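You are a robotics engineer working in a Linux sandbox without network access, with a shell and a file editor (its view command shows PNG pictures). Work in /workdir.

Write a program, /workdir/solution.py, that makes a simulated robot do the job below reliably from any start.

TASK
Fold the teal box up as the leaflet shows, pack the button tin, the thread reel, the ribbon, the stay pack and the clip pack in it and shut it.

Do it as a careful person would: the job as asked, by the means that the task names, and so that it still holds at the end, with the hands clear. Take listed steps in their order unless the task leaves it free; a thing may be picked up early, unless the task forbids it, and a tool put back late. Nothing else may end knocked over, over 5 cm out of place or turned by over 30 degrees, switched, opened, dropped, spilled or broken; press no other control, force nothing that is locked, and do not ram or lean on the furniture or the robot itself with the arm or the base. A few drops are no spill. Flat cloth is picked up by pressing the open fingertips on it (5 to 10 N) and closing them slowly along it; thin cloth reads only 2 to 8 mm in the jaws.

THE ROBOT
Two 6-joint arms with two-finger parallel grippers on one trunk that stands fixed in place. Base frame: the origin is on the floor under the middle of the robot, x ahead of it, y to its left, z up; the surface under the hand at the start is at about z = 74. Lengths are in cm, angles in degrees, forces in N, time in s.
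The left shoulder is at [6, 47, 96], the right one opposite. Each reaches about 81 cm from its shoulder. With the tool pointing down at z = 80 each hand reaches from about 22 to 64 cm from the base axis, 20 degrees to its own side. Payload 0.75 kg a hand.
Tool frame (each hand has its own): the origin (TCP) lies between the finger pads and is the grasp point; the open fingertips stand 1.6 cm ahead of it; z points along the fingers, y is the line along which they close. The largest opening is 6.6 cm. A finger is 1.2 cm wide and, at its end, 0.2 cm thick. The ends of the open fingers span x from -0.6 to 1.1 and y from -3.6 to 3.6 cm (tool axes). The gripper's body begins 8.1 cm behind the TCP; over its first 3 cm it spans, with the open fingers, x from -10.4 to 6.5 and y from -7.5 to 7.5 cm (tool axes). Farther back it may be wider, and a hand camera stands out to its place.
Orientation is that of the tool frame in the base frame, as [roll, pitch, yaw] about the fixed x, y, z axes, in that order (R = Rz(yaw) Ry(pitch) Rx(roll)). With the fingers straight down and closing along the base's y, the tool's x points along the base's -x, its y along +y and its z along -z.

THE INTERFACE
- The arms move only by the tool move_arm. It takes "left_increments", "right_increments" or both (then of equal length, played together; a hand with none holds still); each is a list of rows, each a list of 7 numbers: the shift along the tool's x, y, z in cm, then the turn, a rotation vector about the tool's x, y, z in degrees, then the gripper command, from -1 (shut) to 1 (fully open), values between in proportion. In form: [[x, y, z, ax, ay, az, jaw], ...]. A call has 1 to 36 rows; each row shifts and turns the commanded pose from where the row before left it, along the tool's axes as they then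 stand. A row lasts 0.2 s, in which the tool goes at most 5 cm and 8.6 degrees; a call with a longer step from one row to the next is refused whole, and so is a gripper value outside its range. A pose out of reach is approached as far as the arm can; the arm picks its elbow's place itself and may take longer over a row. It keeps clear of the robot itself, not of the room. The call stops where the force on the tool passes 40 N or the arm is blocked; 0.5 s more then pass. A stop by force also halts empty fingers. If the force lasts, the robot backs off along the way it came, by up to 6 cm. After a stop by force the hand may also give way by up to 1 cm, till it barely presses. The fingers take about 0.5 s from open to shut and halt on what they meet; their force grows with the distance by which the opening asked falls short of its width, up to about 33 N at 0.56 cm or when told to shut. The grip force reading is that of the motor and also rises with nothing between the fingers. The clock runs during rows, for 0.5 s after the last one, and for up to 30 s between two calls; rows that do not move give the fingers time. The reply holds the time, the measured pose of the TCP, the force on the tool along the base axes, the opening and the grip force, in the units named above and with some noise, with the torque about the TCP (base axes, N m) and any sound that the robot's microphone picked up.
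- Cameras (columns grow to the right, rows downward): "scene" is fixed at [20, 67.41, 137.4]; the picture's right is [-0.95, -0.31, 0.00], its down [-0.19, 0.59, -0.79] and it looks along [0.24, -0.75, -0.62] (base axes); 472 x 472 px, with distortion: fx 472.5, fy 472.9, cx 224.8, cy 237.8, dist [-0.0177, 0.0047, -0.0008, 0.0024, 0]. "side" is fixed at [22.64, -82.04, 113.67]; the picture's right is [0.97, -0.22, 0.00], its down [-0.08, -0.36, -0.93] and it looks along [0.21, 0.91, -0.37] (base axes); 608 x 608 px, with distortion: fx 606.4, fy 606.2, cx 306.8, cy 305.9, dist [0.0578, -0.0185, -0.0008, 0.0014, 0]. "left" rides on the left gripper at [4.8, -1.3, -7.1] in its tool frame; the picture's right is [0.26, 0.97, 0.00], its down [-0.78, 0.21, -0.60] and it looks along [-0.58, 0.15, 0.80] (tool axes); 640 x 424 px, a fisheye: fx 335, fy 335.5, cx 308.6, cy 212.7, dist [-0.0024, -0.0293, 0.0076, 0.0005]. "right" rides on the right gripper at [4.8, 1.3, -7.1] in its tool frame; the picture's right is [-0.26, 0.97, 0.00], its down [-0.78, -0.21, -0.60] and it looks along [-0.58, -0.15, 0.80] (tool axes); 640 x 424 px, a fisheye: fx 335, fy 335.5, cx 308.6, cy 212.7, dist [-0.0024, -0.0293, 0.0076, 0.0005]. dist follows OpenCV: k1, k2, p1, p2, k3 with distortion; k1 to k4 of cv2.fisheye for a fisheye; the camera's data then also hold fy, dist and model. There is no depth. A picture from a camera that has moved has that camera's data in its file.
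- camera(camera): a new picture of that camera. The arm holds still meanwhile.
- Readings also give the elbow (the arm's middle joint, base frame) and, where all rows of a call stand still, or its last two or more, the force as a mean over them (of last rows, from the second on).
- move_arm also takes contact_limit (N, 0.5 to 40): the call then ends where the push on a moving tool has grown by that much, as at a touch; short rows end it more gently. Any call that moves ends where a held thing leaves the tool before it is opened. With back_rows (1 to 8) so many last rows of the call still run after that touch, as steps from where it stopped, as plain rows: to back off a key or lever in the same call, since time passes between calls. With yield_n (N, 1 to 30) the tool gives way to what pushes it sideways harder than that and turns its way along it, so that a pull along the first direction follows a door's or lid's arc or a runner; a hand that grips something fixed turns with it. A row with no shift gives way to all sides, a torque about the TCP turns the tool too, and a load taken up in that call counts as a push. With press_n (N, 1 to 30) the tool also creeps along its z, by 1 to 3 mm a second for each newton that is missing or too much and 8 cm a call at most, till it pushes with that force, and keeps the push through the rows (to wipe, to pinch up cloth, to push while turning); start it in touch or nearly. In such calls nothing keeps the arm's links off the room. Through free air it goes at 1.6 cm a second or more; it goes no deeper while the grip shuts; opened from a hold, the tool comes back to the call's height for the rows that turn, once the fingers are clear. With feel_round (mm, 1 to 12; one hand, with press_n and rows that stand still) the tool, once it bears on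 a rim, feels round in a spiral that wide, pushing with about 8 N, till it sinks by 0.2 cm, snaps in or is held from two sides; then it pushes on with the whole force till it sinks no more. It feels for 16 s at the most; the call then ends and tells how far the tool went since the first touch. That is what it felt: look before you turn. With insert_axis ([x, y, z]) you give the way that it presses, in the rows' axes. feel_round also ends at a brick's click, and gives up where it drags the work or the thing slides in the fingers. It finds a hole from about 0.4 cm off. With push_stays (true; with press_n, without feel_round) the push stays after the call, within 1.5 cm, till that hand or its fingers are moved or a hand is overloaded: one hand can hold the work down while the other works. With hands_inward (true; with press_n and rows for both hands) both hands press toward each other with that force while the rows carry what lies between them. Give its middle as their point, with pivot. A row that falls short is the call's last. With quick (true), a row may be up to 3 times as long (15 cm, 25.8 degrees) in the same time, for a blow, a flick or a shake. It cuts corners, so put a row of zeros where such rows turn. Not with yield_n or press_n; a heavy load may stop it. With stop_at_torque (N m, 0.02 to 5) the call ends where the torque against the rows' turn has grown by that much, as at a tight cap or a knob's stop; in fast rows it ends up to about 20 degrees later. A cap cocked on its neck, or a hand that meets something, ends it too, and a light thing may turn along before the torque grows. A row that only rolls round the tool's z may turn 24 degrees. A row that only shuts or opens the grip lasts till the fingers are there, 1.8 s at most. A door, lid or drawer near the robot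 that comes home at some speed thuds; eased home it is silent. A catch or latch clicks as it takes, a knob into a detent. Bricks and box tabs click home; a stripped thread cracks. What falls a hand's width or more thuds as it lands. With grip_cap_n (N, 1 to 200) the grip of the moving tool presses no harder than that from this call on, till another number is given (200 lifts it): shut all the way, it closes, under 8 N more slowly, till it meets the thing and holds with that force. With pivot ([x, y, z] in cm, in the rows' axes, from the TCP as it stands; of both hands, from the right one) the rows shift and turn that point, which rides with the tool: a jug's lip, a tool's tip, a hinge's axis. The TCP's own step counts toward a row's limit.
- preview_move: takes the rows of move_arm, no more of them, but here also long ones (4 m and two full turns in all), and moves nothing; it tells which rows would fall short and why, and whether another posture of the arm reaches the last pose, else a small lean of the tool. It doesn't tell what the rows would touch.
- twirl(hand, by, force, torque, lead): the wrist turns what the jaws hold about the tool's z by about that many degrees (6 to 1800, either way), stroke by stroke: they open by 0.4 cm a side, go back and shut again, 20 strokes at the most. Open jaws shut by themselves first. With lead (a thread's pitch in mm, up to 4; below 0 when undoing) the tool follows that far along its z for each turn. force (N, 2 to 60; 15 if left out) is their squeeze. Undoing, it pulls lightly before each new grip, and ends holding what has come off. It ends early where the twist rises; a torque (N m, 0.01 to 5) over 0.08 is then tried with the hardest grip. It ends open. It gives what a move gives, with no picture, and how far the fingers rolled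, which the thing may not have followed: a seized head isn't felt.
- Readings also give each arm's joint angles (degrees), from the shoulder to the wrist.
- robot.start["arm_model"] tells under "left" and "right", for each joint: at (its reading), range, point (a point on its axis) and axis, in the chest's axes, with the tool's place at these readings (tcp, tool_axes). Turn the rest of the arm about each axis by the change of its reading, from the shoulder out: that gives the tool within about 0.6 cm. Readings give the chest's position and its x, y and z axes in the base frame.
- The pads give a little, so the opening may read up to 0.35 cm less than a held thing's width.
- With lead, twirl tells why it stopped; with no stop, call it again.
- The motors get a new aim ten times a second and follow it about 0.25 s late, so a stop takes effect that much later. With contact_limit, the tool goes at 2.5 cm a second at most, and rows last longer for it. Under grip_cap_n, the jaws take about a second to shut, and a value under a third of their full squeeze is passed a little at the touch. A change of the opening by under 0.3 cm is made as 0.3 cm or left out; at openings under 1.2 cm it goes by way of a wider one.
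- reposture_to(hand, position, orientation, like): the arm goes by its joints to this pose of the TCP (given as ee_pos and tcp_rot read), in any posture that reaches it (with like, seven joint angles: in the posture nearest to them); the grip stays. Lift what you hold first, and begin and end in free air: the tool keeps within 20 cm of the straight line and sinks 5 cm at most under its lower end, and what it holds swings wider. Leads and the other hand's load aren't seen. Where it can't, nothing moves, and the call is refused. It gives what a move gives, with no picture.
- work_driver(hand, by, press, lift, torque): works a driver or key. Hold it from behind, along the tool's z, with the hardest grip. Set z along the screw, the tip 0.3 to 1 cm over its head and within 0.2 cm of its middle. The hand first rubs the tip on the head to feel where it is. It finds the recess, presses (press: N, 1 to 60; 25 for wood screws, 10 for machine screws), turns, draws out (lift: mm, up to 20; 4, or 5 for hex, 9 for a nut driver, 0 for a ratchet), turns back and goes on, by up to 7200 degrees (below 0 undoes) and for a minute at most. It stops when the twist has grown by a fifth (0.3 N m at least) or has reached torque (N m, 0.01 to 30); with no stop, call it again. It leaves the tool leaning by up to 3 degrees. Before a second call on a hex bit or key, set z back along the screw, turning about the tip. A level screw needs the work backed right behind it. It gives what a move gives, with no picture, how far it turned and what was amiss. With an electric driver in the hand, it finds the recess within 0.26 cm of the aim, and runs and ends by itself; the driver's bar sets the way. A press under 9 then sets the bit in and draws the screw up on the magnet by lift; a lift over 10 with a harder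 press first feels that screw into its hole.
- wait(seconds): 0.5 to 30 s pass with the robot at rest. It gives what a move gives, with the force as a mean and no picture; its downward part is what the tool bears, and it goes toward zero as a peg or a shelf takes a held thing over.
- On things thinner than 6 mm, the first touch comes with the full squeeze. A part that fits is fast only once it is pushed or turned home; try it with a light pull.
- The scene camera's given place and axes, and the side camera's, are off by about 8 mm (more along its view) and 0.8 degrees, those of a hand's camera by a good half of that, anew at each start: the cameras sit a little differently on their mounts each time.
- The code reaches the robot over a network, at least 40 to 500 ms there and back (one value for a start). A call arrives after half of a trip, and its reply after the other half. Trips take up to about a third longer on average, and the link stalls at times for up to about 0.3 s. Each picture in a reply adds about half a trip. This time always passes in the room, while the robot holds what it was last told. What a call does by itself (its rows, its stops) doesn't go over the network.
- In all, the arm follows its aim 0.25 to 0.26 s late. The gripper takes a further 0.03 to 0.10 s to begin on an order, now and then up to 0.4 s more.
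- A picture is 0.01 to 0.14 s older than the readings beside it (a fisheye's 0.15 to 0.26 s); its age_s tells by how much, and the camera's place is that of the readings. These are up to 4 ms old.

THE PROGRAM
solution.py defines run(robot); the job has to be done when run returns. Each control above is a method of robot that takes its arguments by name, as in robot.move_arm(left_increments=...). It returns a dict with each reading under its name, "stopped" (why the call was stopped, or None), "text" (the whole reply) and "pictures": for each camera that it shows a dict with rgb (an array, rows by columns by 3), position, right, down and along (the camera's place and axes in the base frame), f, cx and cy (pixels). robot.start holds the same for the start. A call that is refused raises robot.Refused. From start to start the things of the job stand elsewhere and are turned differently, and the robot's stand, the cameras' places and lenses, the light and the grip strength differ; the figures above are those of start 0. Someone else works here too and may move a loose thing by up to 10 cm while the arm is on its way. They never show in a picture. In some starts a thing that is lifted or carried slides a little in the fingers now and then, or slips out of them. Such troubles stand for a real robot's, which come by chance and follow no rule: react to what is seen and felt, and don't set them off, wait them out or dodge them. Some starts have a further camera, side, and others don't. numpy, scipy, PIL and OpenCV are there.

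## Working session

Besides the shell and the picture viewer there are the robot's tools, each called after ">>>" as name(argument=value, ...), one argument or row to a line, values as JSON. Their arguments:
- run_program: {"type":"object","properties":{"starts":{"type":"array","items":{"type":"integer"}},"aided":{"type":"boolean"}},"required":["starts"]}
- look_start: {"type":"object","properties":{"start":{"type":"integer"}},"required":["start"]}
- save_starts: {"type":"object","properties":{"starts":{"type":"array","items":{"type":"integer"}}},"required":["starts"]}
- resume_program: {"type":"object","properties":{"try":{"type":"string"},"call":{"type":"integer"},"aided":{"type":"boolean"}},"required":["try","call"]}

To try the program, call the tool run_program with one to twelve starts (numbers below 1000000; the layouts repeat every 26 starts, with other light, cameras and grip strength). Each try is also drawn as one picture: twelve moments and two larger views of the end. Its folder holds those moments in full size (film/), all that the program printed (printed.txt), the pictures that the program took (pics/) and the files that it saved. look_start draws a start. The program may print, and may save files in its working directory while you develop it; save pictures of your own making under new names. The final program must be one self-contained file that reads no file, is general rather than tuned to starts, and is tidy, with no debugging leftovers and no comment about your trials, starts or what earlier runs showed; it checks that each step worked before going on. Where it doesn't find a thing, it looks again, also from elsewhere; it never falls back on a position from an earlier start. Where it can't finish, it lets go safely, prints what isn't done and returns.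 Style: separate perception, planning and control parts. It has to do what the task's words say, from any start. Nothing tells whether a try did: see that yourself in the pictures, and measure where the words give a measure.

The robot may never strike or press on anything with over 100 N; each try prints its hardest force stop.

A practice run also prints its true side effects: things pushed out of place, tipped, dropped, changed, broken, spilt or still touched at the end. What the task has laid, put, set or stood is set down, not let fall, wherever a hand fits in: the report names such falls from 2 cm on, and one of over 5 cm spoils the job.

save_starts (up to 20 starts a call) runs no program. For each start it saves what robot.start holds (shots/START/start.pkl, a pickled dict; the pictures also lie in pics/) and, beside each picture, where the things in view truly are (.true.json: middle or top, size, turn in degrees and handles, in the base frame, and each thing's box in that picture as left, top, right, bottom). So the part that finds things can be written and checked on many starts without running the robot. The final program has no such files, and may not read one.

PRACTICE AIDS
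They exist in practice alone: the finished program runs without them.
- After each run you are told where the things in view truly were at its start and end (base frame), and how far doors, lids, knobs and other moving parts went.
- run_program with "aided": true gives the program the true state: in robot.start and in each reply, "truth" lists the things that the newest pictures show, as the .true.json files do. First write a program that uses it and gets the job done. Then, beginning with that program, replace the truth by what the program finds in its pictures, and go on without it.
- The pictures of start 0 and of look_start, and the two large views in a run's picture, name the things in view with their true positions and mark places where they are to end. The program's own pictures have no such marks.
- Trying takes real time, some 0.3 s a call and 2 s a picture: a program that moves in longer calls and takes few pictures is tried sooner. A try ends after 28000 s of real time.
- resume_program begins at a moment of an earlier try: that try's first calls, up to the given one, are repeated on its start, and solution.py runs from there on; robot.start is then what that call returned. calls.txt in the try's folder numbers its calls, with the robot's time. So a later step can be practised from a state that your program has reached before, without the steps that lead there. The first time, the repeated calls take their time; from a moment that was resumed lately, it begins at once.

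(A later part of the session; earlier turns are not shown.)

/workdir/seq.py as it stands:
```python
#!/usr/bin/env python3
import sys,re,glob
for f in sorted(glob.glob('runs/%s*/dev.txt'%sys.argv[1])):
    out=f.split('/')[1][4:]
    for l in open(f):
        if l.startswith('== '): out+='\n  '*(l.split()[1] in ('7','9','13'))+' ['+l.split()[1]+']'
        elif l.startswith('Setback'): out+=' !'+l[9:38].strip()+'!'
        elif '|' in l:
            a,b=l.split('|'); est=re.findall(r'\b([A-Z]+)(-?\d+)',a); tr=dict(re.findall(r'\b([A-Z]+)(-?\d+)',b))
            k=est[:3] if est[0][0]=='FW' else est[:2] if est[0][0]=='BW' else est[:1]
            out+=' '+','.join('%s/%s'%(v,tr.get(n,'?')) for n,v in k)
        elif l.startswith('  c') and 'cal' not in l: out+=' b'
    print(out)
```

>>> run_program(
  starts=[118,119,125,120,121,122],
  aided=true,
)

```text
start 118: the program ran to its end; ended at 1102 s after 489 calls; force stops 0; side effects: none; picture: runs/069_start118/film.png
truly, at the start (base frame, cm): teal box middle [41.8, 1.4, 74.1], turned -22.0 degrees; button tin middle [35.6, -26.0, 75.9], turned -107.0 degrees; teal box inside top [41.9, 1.5, 74.3], turned -22.0 degrees; thread reel middle [33.0, -34.2, 76.3], turned -107.0 degrees; ribbon middle [43.7, -28.5, 75.7], turned -107.0 degrees; stay pack middle [41.3, -36.6, 75.8], turned -17.0 degrees; clip pack middle [51.1, -33.2, 75.9], turned -107.0 degrees; teal box left front ear middle [27.0, -3.6, 74.1], turned to -0.0 degrees (shut 90.0, open 0.0); teal box left side middle [30.8, 5.9, 74.1], turned to 0.0 degrees (shut 90.0, open 0.0); teal box front wall middle [38.1, -7.8, 74.1], turned to -0.0 degrees (shut 90.0, open 0.0); teal box wall top middle [37.1, -10.2, 74.1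], turned to -0.0 degrees (shut 90.0, open 0.0); teal box inner wall middle [36.2, -12.6, 74.1], turned to 0.0 degrees (shut 90.0, open 0.0); teal box left back ear middle [34.5, 15.0, 74.1], turned to 0.0 degrees (shut 90.0, open 0.0); teal box back wall middle [45.6, 10.6, 74.1], turned to -0.0 degrees (shut 90.0, open 0.0); teal box right front ear middle [49.0, -12.5, 74.1], turned to -0.0 degrees (shut 90.0, open 0.0); teal box right side middle [52.9, -3.1, 74.1], turned to 0.0 degrees (shut 90.0, open 0.0)
truly, at the end (base frame, cm): teal box middle [39.0, 2.1, 74.1], turned -2.0 degrees; button tin middle [35.6, 5.8, 75.4], turned -104.0 degrees; teal box inside top [39.0, 2.3, 74.3], turned -2.0 degrees; thread reel middle [43.7, -0.1, 75.8], turned -89.0 degrees; ribbon middle [42.4, 5.5, 75.2], turned -104.0 degrees; stay pack middle [39.0, 0.3, 75.3], turned 88.0 degrees; clip pack middle [34.1, 0.6, 75.4], turned -93.0 degrees; teal box wall top middle [38.7, -5.2, 78.7], turned to 82.9 degrees (shut 90.0, open 0.0); teal box left front ear middle [31.9, -4.9, 76.4], turned to 89.6 degrees (shut 90.0, open 0.0); teal box front wall middle [38.7, -5.5, 76.4], turned to 89.4 degrees (shut 90.0, open 0.0); teal box inner wall middle [38.7, -4.8, 76.5], turned to 96.1 degrees (shut 90.0, open 0.0); teal box lid flap middle [38.8, -4.4, 76.7], turned to 86.4 degrees (shut 90.0, open 0.0); trim board middle [42.4, -32.6, 74.4], turned -107.0 degrees; teal box left back ear middle [32.2, 9.8, 76.4], turned to 89.4 degrees (shut 90.0, open 0.0); teal box right front ear middle [45.5, -5.5, 76.4], turned to 89.6 degrees (shut 90.0, open 0.0); teal box left side middle [29.4, 2.5, 76.4], turned to 89.8 degrees (shut 90.0, open 0.0)
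truly, parts that move: teal box left front ear turns from 90 (shut) to 0 (open) degrees: -0 at the start, -30.4 to 142.3 on the way, 89.6 at the end; teal box left side turns from 90 (shut) to 0 (open) degrees: 0 at the start, 0 to 149.2 on the way, 89.8 at the end; teal box front wall turns from 90 (shut) to 0 (open) degrees: -0 at the start, -1.7 to 90.5 on the way, 89.4 at the end; teal box wall top turns from 90 (shut) to 0 (open) degrees: -0 at the start, -0.1 to 97.3 on the way, 82.9 at the end; teal box inner wall turns from 90 (shut) to 0 (open) degrees: 0 at the start, 0 to 109.3 on the way, 96.1 at the end; teal box left back ear turns from 90 (shut) to 0 (open) degrees: 0 at the start, -31 to 142.4 on the way, 89.4 at the end; teal box back wall turns from 90 (shut) to 0 (open) degrees: -0 at the start, -2.7 to 90.6 on the way, 87.2 at the end; teal box right front ear turns from 90 (shut) to 0 (open) degrees: -0 at the start, -22.4 to 133.5 on the way, 89.6 at the end
c108 s2 Setback: the box has left its place
c486 s19 == end t1089 39.0 2.1 -2.0 FW89 WT83 IW96 FL86 LS90 LFE90 LBE89 RFE90
c489 s19 real 1629 s

start 119: the program ran to its end; ended at 1188 s after 565 calls; force stops 1, the hardest at 40 N; side effects: none; picture: runs/069_start119/film.png
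truly, at the start (base frame, cm): teal box middle [42.0, -1.5, 74.1], turned -2.0 degrees; button tin middle [36.5, -23.4, 75.9], turned -99.0 degrees; teal box inside top [42.0, -1.4, 74.3], turned -2.0 degrees; thread reel middle [35.1, -31.9, 76.3], turned -99.0 degrees; ribbon middle [44.9, -24.7, 75.7], turned -99.0 degrees; stay pack middle [43.7, -33.1, 75.8], turned -9.0 degrees; clip pack middle [52.9, -28.3, 75.9], turned -99.0 degrees; teal box left side middle [30.1, -1.1, 74.1], turned to 0.0 degrees (shut 90.0, open 0.0); teal box left front ear middle [29.8, -11.3, 74.1], turned to -0.0 degrees (shut 90.0, open 0.0); teal box left back ear middle [30.5, 8.7, 74.1], turned to 0.0 degrees (shut 90.0, open 0.0); teal box front wall middle [41.7, -11.4, 74.1], turned to -0.0 degrees (shut 90.0, open 0.0); teal box back wall middle [42.4, 8.4, 74.1], turned to -0.0 degrees (shut 90.0, open 0.0); teal box wall top middle [41.6, -14.0, 74.1], turned to -0.0 degrees (shut 90.0, open 0.0); teal box inner wall middle [41.5, -16.6, 74.1], turned to 0.0 degrees (shut 90.0, open 0.0); teal box left lid wing middle [31.8, 18.4, 74.1], turned to 0.0 degrees (shut 90.0, open 0.0); teal box lid middle [42.7, 17.8, 74.1], turned to 0.0 degrees (shut 90.0, open 0.0)
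truly, at the end (base frame, cm): teal box middle [39.6, 2.3, 74.1], turned -2.0 degrees; button tin middle [35.9, 5.2, 75.4], turned -96.0 degrees; teal box inside top [39.6, 2.5, 74.3], turned -2.0 degrees; thread reel middle [44.2, 0.2, 75.8], turned -85.0 degrees; ribbon middle [43.0, 5.6, 75.2], turned -103.0 degrees; stay pack middle [39.3, 0.1, 75.3], turned 88.0 degrees; clip pack middle [34.7, 0.4, 75.4], turned -92.0 degrees; teal box wall top middle [39.3, -5.0, 78.7], turned to 82.5 degrees (shut 90.0, open 0.0); teal box left front ear middle [32.5, -4.8, 76.4], turned to 89.6 degrees (shut 90.0, open 0.0); teal box front wall middle [39.3, -5.4, 76.4], turned to 89.4 degrees (shut 90.0, open 0.0); teal box inner wall middle [39.3, -4.7, 76.5], turned to 96.5 degrees (shut 90.0, open 0.0); teal box lid flap middle [39.4, -4.2, 76.7], turned to 86.2 degrees (shut 90.0, open 0.0); trim board middle [44.2, -28.9, 74.4], turned -99.0 degrees; teal box left back ear middle [32.7, 9.9, 76.4], turned to 89.5 degrees (shut 90.0, open 0.0); teal box right front ear middle [46.2, -5.2, 76.4], turned to 89.6 degrees (shut 90.0, open 0.0); teal box back wall middle [39.8, 10.1, 76.4], turned to 87.2 degrees (shut 90.0, open 0.0)
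truly, parts that move: teal box left side turns from 90 (shut) to 0 (open) degrees: 0 at the start, 0 to 149.8 on the way, 88.8 at the end; teal box left front ear turns from 90 (shut) to 0 (open) degrees: -0 at the start, -32.5 to 142.3 on the way, 89.6 at the end; teal box left back ear turns from 90 (shut) to 0 (open) degrees: 0 at the start, -33 to 142.1 on the way, 89.5 at the end; teal box front wall turns from 90 (shut) to 0 (open) degrees: -0 at the start, -2.2 to 90 on the way, 89.4 at the end; teal box back wall turns from 90 (shut) to 0 (open) degrees: -0 at the start, -3.1 to 90.6 on the way, 87.2 at the end; teal box wall top turns from 90 (shut) to 0 (open) degrees: -0 at the start, -0.1 to 93.2 on the way, 82.5 at the end; teal box inner wall turns from 90 (shut) to 0 (open) degrees: 0 at the start, 0 to 109.7 on the way, 96.5 at the end; teal box left lid wing turns from 90 (shut) to 0 (open) degrees: 0 at the start, 0 to 155.8 on the way, 90.6 at the end
c40 s1 Setback: stopped in row 12 (left hand): the force on the tool passed its limit at 40 N (the readings are from after the stop); the commanded pose is n
c233 s7 Setback: the box has left its place
c472 s15 Setback: the ribbon isn't between the fingers
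c562 s19 == end t1174 39.6 2.3 -2.0 FW89 WT82 IW96 BW87 FL86 LFE90 LBE90 RFE90
c565 s19 real 1798 s

start 125: the program ran to its end; ended at 1134 s after 491 calls; force stops 0; side effects: none; picture: runs/069_start125/film.png
truly, at the start (base frame, cm): teal box middle [41.3, 3.7, 74.1], turned 29.0 degrees; button tin middle [40.3, -26.8, 75.9], turned -112.0 degrees; teal box inside top [41.2, 3.9, 74.3], turned 29.0 degrees; thread reel middle [37.1, -34.8, 76.3], turned -112.0 degrees; ribbon middle [48.2, -30.0, 75.7], turned -112.0 degrees; stay pack middle [45.3, -37.8, 75.8], turned -22.0 degrees; clip pack middle [55.3, -35.2, 75.9], turned -112.0 degrees; teal box left side middle [30.8, -2.0, 74.1], turned to 0.0 degrees (shut 90.0, open 0.0); teal box left back ear middle [26.2, 6.7, 74.1], turned to 0.0 degrees (shut 90.0, open 0.0); teal box back wall middle [36.6, 12.4, 74.1], turned to -0.0 degrees (shut 90.0, open 0.0); teal box left front ear middle [35.7, -10.9, 74.1], turned to -0.0 degrees (shut 90.0, open 0.0); teal box front wall middle [46.0, -5.0, 74.1], turned to -0.0 degrees (shut 90.0, open 0.0); teal box wall top middle [47.3, -7.3, 74.1], turned to -0.0 degrees (shut 90.0, open 0.0); teal box inner wall middle [48.5, -9.5, 74.1], turned to 0.0 degrees (shut 90.0, open 0.0); teal box right side middle [51.8, 9.4, 74.1], turned to 0.0 degrees (shut 90.0, open 0.0); teal box left lid wing middle [22.4, 15.7, 74.1], turned to 0.0 degrees (shut 90.0, open 0.0)
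truly, at the end (base frame, cm): teal box middle [39.6, 2.7, 74.1], turned -3.0 degrees; button tin middle [35.9, 6.5, 75.4], turned -109.0 degrees; teal box inside top [39.6, 2.9, 74.3], turned -3.0 degrees; thread reel middle [44.1, 0.5, 75.8], turned -93.0 degrees; ribbon middle [42.9, 6.1, 75.2], turned -113.0 degrees; stay pack middle [39.3, 0.8, 75.3], turned -93.0 degrees; clip pack middle [34.5, 1.0, 75.4], turned -93.0 degrees; teal box wall top middle [39.2, -4.7, 78.7], turned to 83.6 degrees (shut 90.0, open 0.0); teal box left front ear middle [32.4, -4.3, 76.4], turned to 89.6 degrees (shut 90.0, open 0.0); teal box front wall middle [39.2, -5.0, 76.4], turned to 89.4 degrees (shut 90.0, open 0.0); teal box inner wall middle [39.2, -4.3, 76.5], turned to 95.4 degrees (shut 90.0, open 0.0); teal box lid flap middle [39.3, -3.8, 76.7], turned to 86.4 degrees (shut 90.0, open 0.0); teal box left back ear middle [32.8, 10.4, 76.4], turned to 89.4 degrees (shut 90.0, open 0.0); teal box right front ear middle [46.0, -5.0, 76.4], turned to 89.6 degrees (shut 90.0, open 0.0); teal box back wall middle [39.9, 10.5, 76.4], turned to 87.2 degrees (shut 90.0, open 0.0); teal box left side middle [29.9, 3.1, 76.4], turned to 89.8 degrees (shut 90.0, open 0.0)
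truly, parts that move: teal box left side turns from 90 (shut) to 0 (open) degrees: 0 at the start, 0 to 147 on the way, 89.8 at the end; teal box left back ear turns from 90 (shut) to 0 (open) degrees: 0 at the start, -28.7 to 142.4 on the way, 89.4 at the end; teal box back wall turns from 90 (shut) to 0 (open) degrees: -0 at the start, -2.6 to 90.6 on the way, 87.2 at the end; teal box left front ear turns from 90 (shut) to 0 (open) degrees: -0 at the start, -28.8 to 142.3 on the way, 89.6 at the end; teal box front wall turns from 90 (shut) to 0 (open) degrees: -0 at the start, -1.8 to 90.6 on the way, 89.4 at the end; teal box wall top turns from 90 (shut) to 0 (open) degrees: -0 at the start, -0.1 to 97.3 on the way, 83.6 at the end; teal box inner wall turns from 90 (shut) to 0 (open) degrees: 0 at the start, 0 to 109.4 on the way, 95.4 at the end; teal box right side turns from 90 (shut) to 0 (open) degrees: 0 at the start, 0 to 147 on the way, 89.9 at the end
c61 s1 Setback: the box has left its place
c488 s19 == end t1120 39.6 2.7 -3.0 FW89 WT84 IW95 BW87 FL86 LS90 LFE90 LBE89 RFE90
c491 s19 real 1664 s

start 120: the program ran to its end; ended at 1089 s after 487 calls; force stops 0; side effects: none; picture: runs/069_start120/film.png
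truly, at the start (base frame, cm): teal box middle [47.4, 2.9, 74.1], turned 5.0 degrees; button tin middle [39.8, -25.1, 75.9], turned -83.0 degrees; teal box inside top [47.3, 3.1, 74.3], turned 5.0 degrees; thread reel middle [40.8, -33.7, 76.3], turned -83.0 degrees; ribbon middle [48.2, -24.1, 75.7], turned -83.0 degrees; stay pack middle [49.4, -32.4, 75.8], turned 7.0 degrees; clip pack middle [56.9, -25.2, 75.9], turned -83.0 degrees; teal box left side middle [35.5, 1.8, 74.1], turned to 0.0 degrees (shut 90.0, open 0.0); teal box left back ear middle [34.6, 11.6, 74.1], turned to 0.0 degrees (shut 90.0, open 0.0); trim board middle [48.7, -28.3, 74.4], turned -83.0 degrees; teal box left front ear middle [36.4, -8.3, 74.1], turned to -0.0 degrees (shut 90.0, open 0.0); teal box back wall middle [46.5, 12.8, 74.1], turned to -0.0 degrees (shut 90.0, open 0.0); teal box front wall middle [48.2, -7.0, 74.1], turned to -0.0 degrees (shut 90.0, open 0.0); teal box left lid wing middle [34.7, 21.4, 74.1], turned to 0.0 degrees (shut 90.0, open 0.0); teal box wall top middle [48.5, -9.6, 74.1], turned to -0.0 degrees (shut 90.0, open 0.0); teal box lid middle [45.6, 22.1, 74.1], turned to 0.0 degrees (shut 90.0, open 0.0)
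truly, at the end (base frame, cm): teal box middle [39.0, 1.9, 74.1], turned -3.0 degrees; button tin middle [35.3, 5.5, 75.4], turned -79.0 degrees; teal box inside top [39.1, 2.1, 74.3], turned -3.0 degrees; thread reel middle [43.6, -0.4, 75.8], turned -66.0 degrees; ribbon middle [42.5, 5.0, 75.2], turned -85.0 degrees; stay pack middle [38.9, -0.1, 75.3], turned 88.0 degrees; clip pack middle [34.0, 0.0, 75.4], turned -93.0 degrees; teal box wall top middle [38.7, -5.4, 78.7], turned to 82.9 degrees (shut 90.0, open 0.0); teal box left front ear middle [31.9, -5.1, 76.4], turned to 89.6 degrees (shut 90.0, open 0.0); teal box front wall middle [38.7, -5.8, 76.4], turned to 89.4 degrees (shut 90.0, open 0.0); teal box inner wall middle [38.7, -5.1, 76.5], turned to 96.1 degrees (shut 90.0, open 0.0); teal box lid flap middle [38.8, -4.6, 76.6], turned to 85.9 degrees (shut 90.0, open 0.0); teal box left back ear middle [32.2, 9.6, 76.4], turned to 89.4 degrees (shut 90.0, open 0.0); teal box right front ear middle [45.5, -5.7, 76.4], turned to 89.6 degrees (shut 90.0, open 0.0); teal box left side middle [29.4, 2.3, 76.4], turned to 89.4 degrees (shut 90.0, open 0.0); teal box left lid wing middle [29.9, 2.8, 76.8], turned to 91.5 degrees (shut 90.0, open 0.0)
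truly, parts that move: teal box left side turns from 90 (shut) to 0 (open) degrees: 0 at the start, 0 to 151.1 on the way, 89.4 at the end; teal box left back ear turns from 90 (shut) to 0 (open) degrees: 0 at the start, -45.8 to 149.2 on the way, 89.4 at the end; teal box left front ear turns from 90 (shut) to 0 (open) degrees: -0 at the start, -45.9 to 149.4 on the way, 89.6 at the end; teal box back wall turns from 90 (shut) to 0 (open) degrees: -0 at the start, -2.7 to 90.6 on the way, 87.3 at the end; teal box front wall turns from 90 (shut) to 0 (open) degrees: -0 at the start, -2.9 to 90.6 on the way, 89.4 at the end; teal box left lid wing turns from 90 (shut) to 0 (open) degrees: 0 at the start, 0 to 157.6 on the way, 91.5 at the end; teal box wall top turns from 90 (shut) to 0 (open) degrees: -0 at the start, -0.1 to 97.5 on the way, 82.9 at the end; teal box lid turns from 90 (shut) to 0 (open) degrees: 0 at the start, -0.3 to 93.7 on the way, 93.7 at the end
c89 s2 Setback: the box has left its place
c484 s19 == end t1078 39.0 1.9 -3.0 FW89 WT83 IW96 FL86 LS89 LFE90 LBE89 LW92 RFE90
c487 s19 real 1616 s

start 121: the program ran to its end; ended at 1000 s after 459 calls; force stops 0; side effects: none; picture: runs/069_start121/film.png
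truly, at the start (base frame, cm): teal box middle [44.4, 4.2, 74.1], turned -10.0 degrees; button tin middle [37.6, -26.3, 75.9], turned -84.0 degrees; teal box inside top [44.5, 4.3, 74.3], turned -10.0 degrees; thread reel middle [38.6, -34.8, 76.3], turned -84.0 degrees; ribbon middle [46.1, -25.4, 75.7], turned -84.0 degrees; stay pack middle [47.2, -33.7, 75.8], turned 6.0 degrees; clip pack middle [54.8, -26.7, 75.9], turned -84.0 degrees; teal box left side middle [32.7, 6.2, 74.1], turned to 0.0 degrees (shut 90.0, open 0.0); trim board middle [46.5, -29.6, 74.4], turned -84.0 degrees; teal box left front ear middle [31.0, -3.9, 74.1], turned to -0.0 degrees (shut 90.0, open 0.0); teal box front wall middle [42.8, -5.6, 74.1], turned to -0.0 degrees (shut 90.0, open 0.0); teal box left back ear middle [34.4, 15.9, 74.1], turned to 0.0 degrees (shut 90.0, open 0.0); teal box wall top middle [42.3, -8.2, 74.1], turned to -0.0 degrees (shut 90.0, open 0.0); teal box back wall middle [46.1, 14.0, 74.1], turned to -0.0 degrees (shut 90.0, open 0.0); teal box inner wall middle [41.9, -10.7, 74.1], turned to 0.0 degrees (shut 90.0, open 0.0); teal box right side middle [56.2, 2.2, 74.1], turned to 0.0 degrees (shut 90.0, open 0.0)
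truly, at the end (base frame, cm): teal box middle [40.0, 2.7, 74.1], turned -2.0 degrees; button tin middle [36.5, 6.3, 75.4], turned -80.0 degrees; teal box inside top [40.0, 2.9, 74.3], turned -2.0 degrees; thread reel middle [44.8, 0.5, 75.8], turned -65.0 degrees; ribbon middle [43.5, 6.2, 75.2], turned -85.0 degrees; stay pack middle [39.9, 0.7, 75.3], turned 88.0 degrees; clip pack middle [35.0, 0.9, 75.4], turned -92.0 degrees; teal box wall top middle [39.8, -4.7, 78.7], turned to 83.8 degrees (shut 90.0, open 0.0); teal box left front ear middle [32.9, -4.4, 76.4], turned to 89.6 degrees (shut 90.0, open 0.0); teal box front wall middle [39.7, -5.0, 76.4], turned to 89.4 degrees (shut 90.0, open 0.0); teal box inner wall middle [39.8, -4.3, 76.5], turned to 95.2 degrees (shut 90.0, open 0.0); teal box lid flap middle [39.8, -3.8, 76.6], turned to 86.0 degrees (shut 90.0, open 0.0); teal box left back ear middle [33.2, 10.3, 76.4], turned to 89.3 degrees (shut 90.0, open 0.0); trim board middle [46.5, -29.6, 74.4], turned -84.0 degrees; teal box right front ear middle [46.6, -4.9, 76.4], turned to 89.6 degrees (shut 90.0, open 0.0); teal box back wall middle [40.3, 10.4, 76.4], turned to 87.3 degrees (shut 90.0, open 0.0)
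truly, parts that move: teal box left side turns from 90 (shut) to 0 (open) degrees: 0 at the start, 0 to 148.9 on the way, 89.2 at the end; teal box left front ear turns from 90 (shut) to 0 (open) degrees: -0 at the start, -29.1 to 143.1 on the way, 89.6 at the end; teal box front wall turns from 90 (shut) to 0 (open) degrees: -0 at the start, -1.4 to 90.6 on the way, 89.4 at the end; teal box left back ear turns from 90 (shut) to 0 (open) degrees: 0 at the start, -29.5 to 142 on the way, 89.3 at the end; teal box wall top turns from 90 (shut) to 0 (open) degrees: -0 at the start, -0.1 to 97.5 on the way, 83.8 at the end; teal box back wall turns from 90 (shut) to 0 (open) degrees: -0 at the start, -3 to 90.6 on the way, 87.3 at the end; teal box inner wall turns from 90 (shut) to 0 (open) degrees: 0 at the start, 0 to 109.6 on the way, 95.2 at the end; teal box right side turns from 90 (shut) to 0 (open) degrees: 0 at the start, 0 to 147.8 on the way, 89.4 at the end
c456 s19 == end t987 40.0 2.7 -2.0 FW89 WT84 IW95 BW87 FL86 LFE90 LBE89 RFE90
c459 s19 real 1528 s

start 122: the program ran to its end; ended at 1081 s after 471 calls; force stops 1, the hardest at 40 N; side effects: none; picture: runs/069_start122/film.png
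truly, at the start (base frame, cm): teal box middle [42.9, 3.4, 74.1], turned -18.0 degrees; button tin middle [37.5, -27.3, 75.9], turned -92.0 degrees; teal box inside top [43.0, 3.6, 74.3], turned -18.0 degrees; thread reel middle [37.2, -35.9, 76.3], turned -92.0 degrees; ribbon middle [46.0, -27.6, 75.7], turned -92.0 degrees; stay pack middle [45.9, -36.0, 75.8], turned -2.0 degrees; clip pack middle [54.5, -30.1, 75.9], turned -92.0 degrees; teal box left front ear middle [28.4, -2.5, 74.1], turned to -0.0 degrees (shut 90.0, open 0.0); teal box left side middle [31.6, 7.1, 74.1], turned to 0.0 degrees (shut 90.0, open 0.0); teal box front wall middle [39.8, -6.0, 74.1], turned to -0.0 degrees (shut 90.0, open 0.0); teal box wall top middle [39.0, -8.5, 74.1], turned to -0.0 degrees (shut 90.0, open 0.0); teal box inner wall middle [38.2, -10.9, 74.1], turned to 0.0 degrees (shut 90.0, open 0.0); trim board middle [45.9, -31.8, 74.4], turned -92.0 degrees; teal box left back ear middle [34.7, 16.5, 74.1], turned to 0.0 degrees (shut 90.0, open 0.0); teal box back wall middle [46.0, 12.8, 74.1], turned to -0.0 degrees (shut 90.0, open 0.0); teal box right front ear middle [51.0, -10.0, 74.1], turned to -0.0 degrees (shut 90.0, open 0.0)
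truly, at the end (base frame, cm): teal box middle [39.2, 2.4, 74.1], turned -2.0 degrees; button tin middle [35.4, 6.0, 75.4], turned -88.0 degrees; teal box inside top [39.2, 2.5, 74.3], turned -2.0 degrees; thread reel middle [43.8, 0.3, 75.8], turned -73.0 degrees; ribbon middle [42.3, 5.8, 75.2], turned -94.0 degrees; stay pack middle [38.9, 0.1, 75.3], turned 89.0 degrees; clip pack middle [34.1, 0.5, 75.4], turned -92.0 degrees; teal box wall top middle [38.9, -5.0, 78.7], turned to 83.6 degrees (shut 90.0, open 0.0); teal box left front ear middle [32.2, -4.8, 76.4], turned to 89.6 degrees (shut 90.0, open 0.0); teal box front wall middle [38.9, -5.3, 76.4], turned to 89.4 degrees (shut 90.0, open 0.0); teal box inner wall middle [39.0, -4.6, 76.5], turned to 95.5 degrees (shut 90.0, open 0.0); teal box lid flap middle [39.0, -4.2, 76.2], turned to 84.4 degrees (shut 90.0, open 0.0); teal box left back ear middle [32.3, 9.9, 76.4], turned to 89.4 degrees (shut 90.0, open 0.0); teal box right front ear middle [45.7, -5.2, 76.4], turned to 89.6 degrees (shut 90.0, open 0.0); trim board middle [45.9, -31.8, 74.4], turned -92.0 degrees; teal box left side middle [29.5, 2.6, 76.4], turned to 89.9 degrees (shut 90.0, open 0.0)
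truly, parts that move: teal box left front ear turns from 90 (shut) to 0 (open) degrees: -0 at the start, -48.8 to 149.9 on the way, 89.6 at the end; teal box left side turns from 90 (shut) to 0 (open) degrees: 0 at the start, 0 to 151.8 on the way, 89.9 at the end; teal box front wall turns from 90 (shut) to 0 (open) degrees: -0 at the start, -1.5 to 90.5 on the way, 89.4 at the end; teal box wall top turns from 90 (shut) to 0 (open) degrees: -0 at the start, -0.1 to 97.5 on the way, 83.6 at the end; teal box inner wall turns from 90 (shut) to 0 (open) degrees: 0 at the start, 0 to 109.7 on the way, 95.5 at the end; teal box left back ear turns from 90 (shut) to 0 (open) degrees: 0 at the start, -48.7 to 149.6 on the way, 89.4 at the end; teal box back wall turns from 90 (shut) to 0 (open) degrees: -0 at the start, -3.2 to 90.6 on the way, 87.4 at the end; teal box right front ear turns from 90 (shut) to 0 (open) degrees: -0 at the start, -24.1 to 140.4 on the way, 89.6 at the end
c40 s1 Setback: stopped in row 17 (left hand): the force on the tool passed its limit at 40 N (the readings are from after the stop); the commanded pose is n
c468 s19 == end t1069 39.2 2.4 -2.0 FW89 WT84 IW96 FL84 LS90 LFE90 LBE89 RFE90
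c471 s19 real 1610 s
```

View /workdir/runs/069_start122/film.png

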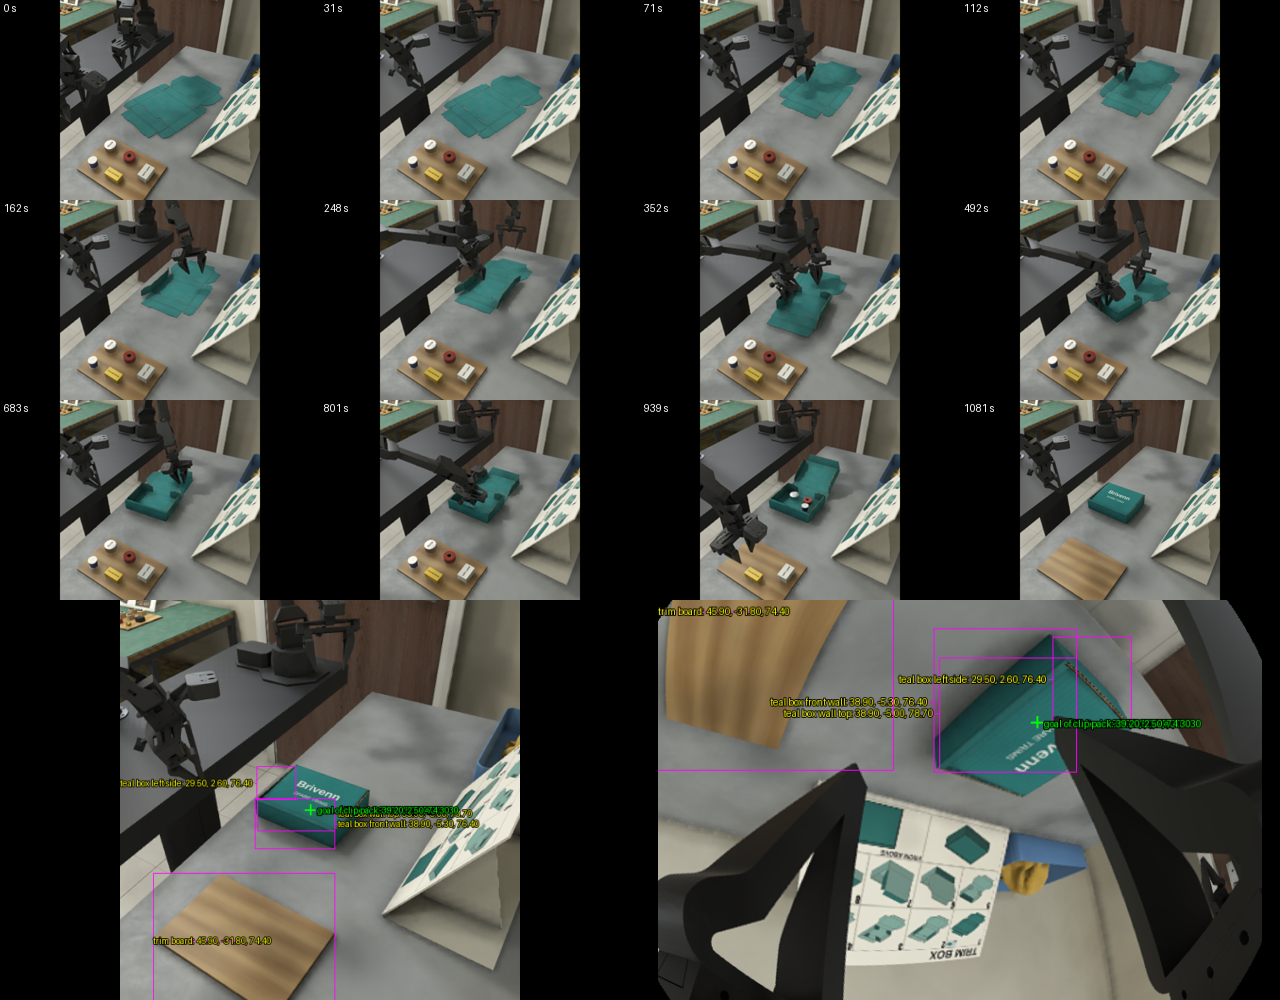

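```bash
cd /workdir; for r in 118 119 125 120 121 122; do echo $r; tail -8 runs/069_start$r/dev.txt | cut -c1-160; done; cat calls.py
```

```text
118
     #626 clip p 0.89 @34.9 1.0 74.8 err 0.36 -0.09 0.50 tilt 0
== 19 shut the lid c457 t1019
  c459 t1023 #630 87/1 @39.6 3.1 -0 err 0.29 0.26 -0.04 0.8   
  c464 t1034 #637 179/5 @39.7 3.2 -0 err 0.43 0.40 0.01 0.6 BW25 L2 | 
  c473 t1058 #648 101/5 @39.7 3.1 -0 err 0.44 0.27 -0.12 1.0 BW91 L78 | BW90 L63
  c486 t1089 #664 140/27 @39.5 2.2 -1 err 0.55 0.10 -0.00 0.7 BW89 L88 | 
== end t1089 39.0 2.1 -2.0 FW89 WT83 IW96 FL86 LS90 LFE90 LBE89 RFE90
real 1629 s
119
     #731 clip p 0.91 @34.7 0.5 74.8 err -0.30 0.04 0.50 tilt 0
== 19 shut the lid c533 t1108
  c535 t1111 #735 91/0 @39.8 2.8 -1 err -0.01 0.27 -0.13 0.3   
  c540 t1122 #742 173/5 @39.7 2.8 -1 err -0.13 0.30 0.03 0.1 BW29 L-4 | 
  c549 t1145 #753 114/2 @39.7 2.8 -1 err -0.07 0.39 -0.22 -0.1 BW89 L82 | BW90 L61
  c562 t1174 #769 173/6 @39.5 2.4 -2 err -0.10 0.09 -0.08 0.1 BW86 L94 | BW87
== end t1174 39.6 2.3 -2.0 FW89 WT82 IW96 BW87 FL86 LFE90 LBE90 RFE90
real 1798 s
125
     #626 clip p 0.89 @35.2 1.1 74.8 err 0.51 -0.15 0.50 tilt 0
== 19 shut the lid c459 t1049
  c461 t1053 #630 97/2 @40.0 3.3 -1 err 0.24 0.26 -0.08 1.2   
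  c466 t1065 #637 218/3 @40.3 3.3 -1 err 0.46 0.27 0.06 0.7 BW26 L1 | 
  c475 t1089 #648 112/10 @40.1 3.2 -1 err 0.26 0.24 -0.13 1.1 BW90 L82 | BW90 L62
  c488 t1120 #664 167/21 @40.1 2.4 -2 err 0.49 -0.28 -0.08 1.0 BW84 L92 | BW87
== end t1120 39.6 2.7 -3.0 FW89 WT84 IW95 BW87 FL86 LS90 LFE90 LBE89 RFE90
real 1664 s
120
     #623 clip p 0.89 @34.9 0.3 74.7 err 0.56 -0.24 0.40 tilt 0
== 19 shut the lid c455 t1008
  c457 t1013 #627 91/3 @39.8 2.6 -1 err 0.51 0.10 -0.01 1.3   
  c462 t1024 #634 232/12 @40.4 2.4 -1 err 1.07 -0.14 0.04 1.1 BW15 L13 | 
  c471 t1047 #645 107/10 @39.9 2.5 -1 err 0.62 0.14 -0.17 1.2 BW89 L83 | BW90 L62
  c484 t1078 #661 153/34 @39.9 1.7 -1 err 0.94 -0.19 0.01 1.5 BW90 L88 | 
== end t1078 39.0 1.9 -3.0 FW89 WT83 IW96 FL86 LS89 LFE90 LBE89 LW92 RFE90
real 1616 s
121
     #583 clip p 0.90 @35.0 1.0 74.7 err -0.09 0.04 0.40 tilt 0
== 19 shut the lid c427 t920
  c429 t924 #587 85/0 @39.9 3.1 -0 err -0.16 0.30 -0.06 0.8   
  c434 t935 #594 192/7 @40.4 3.2 -1 err 0.26 0.44 0.01 0.2 BW26 L1 | 
  c443 t957 #605 105/6 @40.2 3.1 -0 err -0.03 0.33 -0.25 0.8 BW89 L83 | BW90 L64
  c456 t987 #621 145/25 @40.3 2.6 -2 err 0.29 -0.07 -0.11 0.3 BW85 L92 | BW87
== end t987 40.0 2.7 -2.0 FW89 WT84 IW95 BW87 FL86 LFE90 LBE89 RFE90
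real 1528 s
122
     #598 clip p 0.90 @34.8 0.6 74.7 err 0.39 -0.43 0.40 tilt 0
== 19 shut the lid c439 t998
  c441 t1002 #602 89/2 @39.6 2.8 0 err 0.20 -0.17 -0.09 1.3   
  c446 t1014 #609 234/10 @40.0 2.7 -1 err 0.59 -0.30 -0.03 0.4 BW22 L6 | 
  c455 t1038 #620 107/5 @39.8 2.8 0 err 0.37 -0.05 -0.24 1.0 BW87 L88 | BW90 L64
  c468 t1069 #636 112/17 @39.7 1.9 -2 err 0.51 -0.51 0.06 0.3 BW90 L90 | 
== end t1069 39.2 2.4 -2.0 FW89 WT84 IW96 FL84 LS90 LFE90 LBE89 RFE90
real 1610 s
#!/usr/bin/env python3
exec(open('/workdir/dv.py').read())
run,a,b=sys.argv[1],int(sys.argv[2]),int(sys.argv[3]); hands=[h for h in HANDS if len(sys.argv)<5 or h[0] in sys.argv[4]]
for e in getlog(run):
    if e[0]=='call' and a<=e[1]<=b and e[2]!='camera':
        s='c%d t%.0f %s'%(e[1],e[3]['t'],e[2][:4])
        for h in hands:
            k=Kinematics(h); g,q=e[5][h]; T=k.forward(q); G=k.forward(g); p=apply(T,(.36,0,TIP)); d=p-apply(G,(.36,0,TIP))
            s+=' %s %.1f %.1f %.2f d %.2f %.2f %.2f F %.0f %.0f %.0f w%.2f g%.0f'%(h[0].upper(),*p[:2],p[2]-74,*d,*e[3][h+'_ft_force'],e[3][h+'_width'],e[3][h+'_gripper_force'])
        print(s,'|',e[4] if len(sys.argv)<6 else ' '.join(x for x in e[4].split() if x[0] in '-0123456789' or x.rstrip('-0123456789') in sys.argv[5].split(',')),(e[3].get('stopped') or '')[:60])
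```

```bash
cd /workdir; for r in "118 473 478" "122 455 460" "121 443 448"; do set -- $r; ./calls.py 069_start$1 $2 $(($3+1)) r BW,L,FL | cut -c1-150; done
```

```text
c474 t1061 move R 39.6 -3.6 11.54 d -0.13 -0.03 -0.10 F -1 0 4 w6.55 g0 | 39.3 2.8 -1.0 BW90 L63 FL53 
c475 t1064 move R 39.7 -3.6 8.87 d -0.03 0.01 0.23 F 1 1 4 w6.26 g0 | 39.3 2.8 -1.0 BW90 L69 FL53 
c476 t1072 move R 39.3 -2.4 5.69 d -0.48 0.07 -0.14 F -8 -9 3 w3.01 g0 | 39.0 2.7 -2.0 BW87 L86 FL90 
c477 t1078 move R 39.6 -4.1 4.23 d -0.18 0.06 -0.04 F 11 12 -4 w6.05 g0 | 39.0 2.1 -2.0 BW87 L93 FL86 
c478 t1079 move R 39.5 -4.1 4.23 d -0.21 0.03 -0.05 F 11 12 -4 w6.05 g0 | 39.0 2.1 -2.0 BW87 L93 FL86 
c479 t1081 move R 39.4 -4.3 10.10 d -0.14 -0.14 -0.13 F 2 1 -6 w6.05 g0 | 39.0 2.1 -2.0 BW87 L93 FL86 
c456 t1041 move R 39.6 -3.8 11.56 d -0.13 0.03 0.04 F 1 1 4 w6.60 g0 | 39.4 2.9 -1.0 BW90 L64 FL57 
c457 t1044 move R 39.7 -3.8 8.52 d -0.09 0.02 0.00 F -2 -2 4 w6.29 g0 | 39.4 2.9 -1.0 BW90 L71 FL57 
c458 t1052 move R 39.5 -2.7 5.60 d -0.23 -0.01 -0.11 F -7 -10 2 w2.76 g5 | 39.2 2.9 -1.0 BW87 L87 FL94 
c459 t1057 move R 39.6 -4.4 3.94 d -0.15 0.01 -0.21 F 10 13 -5 w6.07 g0 | 39.2 2.4 -2.0 BW87 L95 FL85 
c460 t1058 move R 39.6 -4.4 3.93 d -0.16 0.00 -0.22 F 11 12 -5 w6.07 g0 | 39.2 2.4 -2.0 BW87 L95 FL85 
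c461 t1060 move R 39.7 -4.5 9.90 d 0.07 -0.08 -0.03 F 1 3 -6 w6.07 g0 | 39.2 2.4 -2.0 BW87 L95 FL84 
c444 t960 move R 40.1 -3.5 11.63 d -0.09 0.06 0.13 F 1 2 3 w6.59 g0 | 40.2 2.8 -1.0 BW90 L64 FL54 
c445 t963 move R 40.1 -3.5 8.52 d -0.04 0.04 0.01 F -2 -2 4 w6.32 g0 | 40.2 2.8 -1.0 BW90 L71 FL54 
c446 t971 move R 39.9 -2.2 5.58 d -0.30 0.14 -0.12 F -8 -9 3 w2.89 g0 | 40.0 3.0 -2.0 BW87 L87 FL90 
c447 t976 move R 40.1 -3.9 4.16 d -0.04 0.18 0.02 F 10 11 -4 w6.12 g1 | 40.0 2.7 -2.0 BW87 L94 FL86 
c448 t978 move R 40.1 -3.9 4.16 d -0.04 0.17 0.02 F 9 11 -4 w6.12 g0 | 40.0 2.7 -2.0 BW87 L94 FL86 
c449 t980 move R 40.2 -3.9 10.16 d 0.10 0.05 0.00 F -0 0 -6 w6.12 g0 | 40.0 2.7 -2.0 BW87 L94 FL86 
```

```bash
cd /workdir; for r in 069_start119 069_start122 069_start118 069_start121 069_start125; do echo $r; ./calls.py $r 34 44 l LS | cut -c1-150; done; ./seq.py 069
```

```text
069_start119
c34 t59 move L 31.7 20.2 8.46 d -0.24 0.02 -0.02 F -0 1 -7 w6.57 g0 | 42.8 15.6 -2.0 LS8 
c35 t60 move L 35.8 20.2 9.10 d -0.08 0.07 -0.08 F 12 -7 -4 w6.57 g0 | 42.8 15.6 -2.0 LS8 
c37 t64 move L 31.4 20.0 0.79 d -0.09 -0.20 0.10 F 0 -2 4 w6.57 g0 | 42.8 15.6 -2.0 LS8 
c38 t65 move L 31.4 20.3 0.08 d -0.12 0.10 -0.01 F 5 -5 32 w6.60 g1 | 42.8 15.6 -2.0 LS8 
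c39 t66 move L 31.6 20.3 0.10 d -0.27 0.12 -0.01 F -13 3 27 w5.87 g14 | 42.7 15.6 -2.0 LS8 
c40 t69 move L 31.8 20.2 1.56 d -0.55 0.06 -7.00 F 6 -5 6 w5.78 g0 | 43.3 15.5 -2.0 LS16 stopped in row 12 (left hand): the force on the tool passed 
c41 t72 move L 33.0 20.9 11.90 d 0.61 0.73 3.34 F 1 -1 -7 w6.60 g0 | 43.3 15.4 -2.0 LS16 
c42 t72 repo L 33.0 20.9 11.75 d 0.00 0.05 -0.15 F 1 0 4 w6.60 g0 | 43.3 15.4 -2.0 LS16 
c43 t73 repo L 33.0 20.9 11.73 d 0.00 0.06 -0.16 F 2 -1 4 w6.60 g0 | 43.3 15.4 -2.0 LS16 
c44 t76 move L 28.2 29.8 20.45 d 0.01 0.06 0.05 F 6 -4 2 w6.60 g0 | 43.3 15.4 -2.0 LS16 
069_start122
c34 t66 move L 31.7 20.9 8.71 d -0.12 -0.12 0.13 F 0 -0 -6 w6.60 g0 | 42.3 16.5 -3.0 LS11 
c35 t68 move L 35.8 20.8 9.30 d 0.03 -0.02 0.01 F 10 -7 -4 w6.60 g0 | 42.3 16.5 -3.0 LS11 
c37 t71 move L 31.7 20.7 0.79 d -0.04 0.01 0.07 F 0 -1 5 w6.60 g0 | 42.3 16.5 -3.0 LS11 
c38 t73 move L 31.6 20.7 0.22 d -0.08 0.01 0.09 F 1 -1 32 w6.60 g0 | 42.3 16.5 -3.0 LS11 
c39 t74 move L 31.9 20.7 0.23 d -0.23 0.00 0.08 F -14 3 31 w5.90 g13 | 42.2 16.5 -3.0 LS11 
c40 t78 move L 32.5 20.7 1.89 d -0.04 0.01 -6.70 F 4 -2 3 w4.06 g9 | 43.1 16.5 -3.0 LS55 stopped in row 17 (left hand): the force on the tool passed 
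c41 t81 move L 33.8 20.5 12.22 d 1.31 -0.17 3.64 F 2 1 -6 w6.60 g0 | 43.6 16.3 -3.0 LS26 
c42 t82 repo L 33.8 20.6 12.04 d -0.05 0.05 -0.18 F 0 0 3 w6.60 g0 | 43.6 16.3 -3.0 LS26 
c43 t83 repo L 33.8 20.6 12.03 d -0.06 0.06 -0.19 F 2 -1 3 w6.60 g0 | 43.6 16.3 -3.0 LS26 
c44 t86 move L 28.4 29.7 20.45 d 0.15 -0.05 0.05 F 6 -4 1 w6.60 g0 | 43.6 16.3 -3.0 LS26 
069_start118
c34 t65 move L 32.2 21.0 8.45 d -0.00 -0.08 -0.02 F 1 -1 -6 w6.55 g0 | 43.0 16.0 -4.0 LS13 
c35 t66 move L 36.3 21.0 9.27 d 0.17 0.07 0.08 F 10 -6 -4 w6.55 g0 | 43.0 16.0 -4.0 LS13 
c37 t70 move L 32.1 21.1 0.72 d -0.03 0.13 -0.05 F 2 -1 4 w6.55 g0 | 43.0 16.0 -4.0 LS13 
c38 t71 move L 32.1 21.1 0.14 d -0.07 0.16 -0.03 F -0 1 29 w6.60 g2 | 43.0 16.0 -4.0 LS13 
c39 t72 move L 32.4 21.2 0.16 d -0.19 0.20 -0.03 F -13 3 31 w5.80 g13 | 42.8 16.1 -4.0 LS13 
c40 t78 move L 32.9 20.9 8.54 d -0.08 -0.03 -0.08 F 0 -2 -6 w6.58 g0 | 44.2 15.8 -3.0 LS25 
c41 t80 move L 36.9 20.9 9.28 d 0.05 0.16 0.02 F 12 -8 -3 w6.58 g0 | 44.2 15.8 -3.0 LS25 
c43 t84 move L 33.4 20.5 0.72 d -0.09 -0.01 -0.06 F 1 -2 4 w6.58 g0 | 44.2 15.8 -3.0 LS25 
c44 t85 move L 33.4 20.6 0.14 d -0.15 0.02 -0.04 F 0 1 23 w6.60 g1 | 44.2 15.8 -3.0 LS25 
069_start121
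c34 t59 move L 31.8 20.8 8.59 d -0.05 -0.11 0.13 F -0 -0 -6 w6.55 g0 | 42.6 16.0 -3.0 LS9 
c35 t60 move L 36.0 20.7 9.34 d 0.17 -0.05 0.18 F 11 -8 -3 w6.55 g0 | 42.6 16.0 -3.0 LS9 
c37 t64 move L 31.2 20.8 0.80 d -0.19 0.01 0.07 F 1 -2 5 w6.55 g0 | 42.6 16.0 -3.0 LS9 
c38 t65 move L 31.3 20.9 0.11 d -0.14 0.05 -0.01 F 2 -2 29 w6.55 g0 | 42.6 16.0 -3.0 LS9 
c39 t66 move L 31.6 20.9 0.12 d -0.23 0.13 -0.02 F -11 2 27 w5.81 g14 | 42.5 16.1 -3.0 LS9 
c40 t72 move L 32.1 20.7 8.62 d -0.17 -0.09 0.02 F -0 -0 -6 w6.59 g0 | 44.1 15.7 -2.0 LS22 
c41 t74 move L 36.2 20.6 9.34 d 0.13 0.01 0.14 F 11 -7 -3 w6.59 g0 | 44.1 15.7 -2.0 LS22 
c43 t77 move L 33.0 20.5 0.69 d -0.12 0.04 -0.05 F 2 -2 5 w6.59 g0 | 44.1 15.7 -2.0 LS22 
c44 t78 move L 33.0 20.7 0.11 d -0.16 0.26 -0.03 F -0 -0 36 w6.59 g0 | 44.1 15.7 -2.0 LS22 
069_start125
c34 t67 move L 31.3 19.3 8.68 d -0.03 0.00 0.21 F -0 0 -6 w6.59 g0 | 42.2 15.7 3.0 LS9 
c35 t69 move L 35.4 19.5 9.43 d 0.07 0.02 0.21 F 11 -8 -4 w6.59 g0 | 42.2 15.7 3.0 LS9 
c37 t73 move L 30.9 19.2 0.79 d -0.00 0.01 0.04 F 2 -3 5 w6.59 g0 | 42.2 15.7 3.0 LS9 
c38 t74 move L 30.9 19.2 0.17 d -0.00 0.07 0.01 F 1 -2 30 w6.59 g0 | 42.2 15.7 3.0 LS9 
c39 t75 move L 31.1 19.3 0.20 d -0.20 0.11 0.04 F -12 2 29 w5.97 g13 | 42.1 15.8 3.0 LS9 
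c40 t82 move L 31.5 19.2 8.79 d -0.28 0.05 0.14 F 2 -1 -7 w6.59 g0 | 43.5 15.6 3.0 LS19 
c41 t83 move L 35.6 19.5 9.30 d 0.08 0.04 0.07 F 11 -9 -4 w6.59 g0 | 43.5 15.6 3.0 LS19 
c43 t87 move L 32.2 19.2 0.78 d -0.09 0.15 -0.00 F 2 -1 3 w6.59 g0 | 43.5 15.6 3.0 LS19 
c44 t88 move L 32.1 19.3 0.19 d -0.19 0.27 0.01 F 0 0 35 w6.59 g0 | 43.5 15.6 3.0 LS19 
start118 [0] [1] b b 0/0 10/13 18/25 40/37 78/77 87/87 [2] b b -0/0 11/11 20/21 27/29 49/52 77/77 84/85 !the box has left its place! 86/? b b 84/85 [3] -8/-7 84/85 [4] -13/-13 85/86 [5] b b -13/-12 87/86 [6] b b -7/-7 86/84
   [7] 1/0 8/4 7/8 7/8 14/12 4/-0,1/0,2/12 41/44,8/1,13/14 [8] b b
   [9] b 2/0 10/9 22/20 54/53 [10] 1/0 13/12 16/22 20/32 81/82 91/92 [11] b -0/0 7/14 11/24 49/45 87/85 93/92 [12] b b -0/0,1/? 26/27,1/?
   [13] b b [14] b b [15] b b [16] b b [17] b b [18] [19] b 25/?,2/? 91/90,78/63 89/?,88/? [end]
start119 [0] [1] b b -0/0 9/8 !stopped in row 12 (left hand)! 17/16 b b 15/16 27/29 53/51 74/74 86/86 [2] 1/0 5/6 14/17 24/26 45/45 75/76 84/84 87/87 [3] b b -10/-10 84/85 [4] -13/-13 85/85 [5] b b -14/-13 87/86 [6] b b b -10/-9 86/85
   [7] -0/0 4/2 2/3 3/4 6/7 11/8 !the box has left its place! 5/8 b b 8/8 9/9 7/10 14/13 2/-0,4/0,3/13 44/44,7/1,9/15 [8] b b
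   [9] b -1/0 4/8 15/17 37/32 59/54 [10] b -0/0 5/7 7/11 29/20 84/83 94/93 [11] b 0/0 12/18 44/33 84/82 91/91 [12] b b 0/0,-0/? 25/26,1/?
   [13] b b [14] b b [15] b !the ribbon isn't between the! b b b [16] b b [17] b b [18] [19] b 29/?,-4/? 89/90,82/61 86/87,94/? [end]
start120 [0] [1] b b 2/0 15/14 30/27 76/76 87/87 [2] b b 0/0 8/8 17/16 23/27 32/36 !the box has left its place! 35/? b b 36/36 71/70 83/84 87/88 [3] -12/-11 85/85 [4] -21/-20 85/85 [5] b b -21/-20 87/86 [6] b b b -12/-11 86/84
   [7] -1/0 7/5 7/6 9/8 11/11 2/-0,3/0,3/11 43/45,7/1,10/13 [8] b b
   [9] b 1/0 11/12 26/24 60/58 [10] b -0/0 14/12 26/20 84/85 93/94 [11] b 0/0 7/16 29/20 85/84 93/92 [12] b b -0/0,0/? 19/26,9/?
   [13] b b [14] b b [15] b b [16] b b [17] b b [18] [19] b 15/?,13/? 89/90,83/62 90/?,88/? [end]
start121 [0] [1] b b -0/0 9/9 21/22 46/42 77/76 86/86 [2] b b -0/0 11/10 22/20 39/38 77/76 84/84 87/87 [3] b b -10/-9 84/85 [4] -12/-11 85/85 [5] b b -12/-11 87/86 [6] b b -10/-9 86/85
   [7] 0/0 6/9 11/12 4/-0,1/0,2/12 42/45,8/1,13/14 [8] b b
   [9] b -0/0 10/12 30/26 51/54 [10] b -0/0 9/10 23/22 82/82 95/94 [11] b -0/0 7/13 25/24 86/85 94/94 [12] b b -1/0,2/? 25/27,2/?
   [13] b b [14] b b [15] b b [16] b b [17] b b [18] [19] b 26/?,1/? 89/90,83/64 85/87,92/? [end]
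start122 [0] [1] b b -0/0 14/11 !stopped in row 17 (left hand)! 29/26 b b 23/26 42/44 79/77 88/88 [2] -0/0 11/12 21/21 30/32 78/77 85/85 [3] b b -9/-8 85/85 [4] -23/-22 86/86 [5] b b -23/-22 87/86 [6] b b -9/-8 86/84
   [7] 0/0 7/8 17/11 2/-0,3/0,3/11 41/44,8/1,12/14 [8] b b
   [9] b -0/0 12/12 23/27 58/58 [10] b -0/0 8/13 9/29 51/52 85/85 94/94 [11] b -0/0 9/14 46/30 83/81 93/92 [12] b b 0/0,1/? 26/27,2/?
   [13] b b [14] b b [15] b b [16] b b [17] b b [18] [19] b 22/?,6/? 87/90,88/64 90/?,90/? [end]
start125 [0] [1] b b 1/0 10/9 16/19 28/29 76/76 85/86 !the box has left its place! 84/86 b b 85/85 [2] 0/0 8/9 21/19 28/29 74/76 84/85 87/87 [3] b b -10/-9 85/85 [4] -10/-10 86/86 [5] b b -11/-10 86/86 [6] b b b -10/-9 87/85
   [7] 1/0 9/4 12/8 1/-0,3/0,3/8 47/45,4/1,4/10 [8] b b
   [9] b -0/0 16/11 26/24 58/56 [10] b 2/0 11/9 8/18 25/36 77/79 92/93 [11] b -1/0 6/13 14/23 51/48 86/85 92/92 [12] b b -2/0,3/? 25/26,1/?
   [13] b b [14] b b [15] b b [16] b b [17] b b [18] [19] b 26/?,1/? 90/90,82/62 84/87,92/? [end]
```

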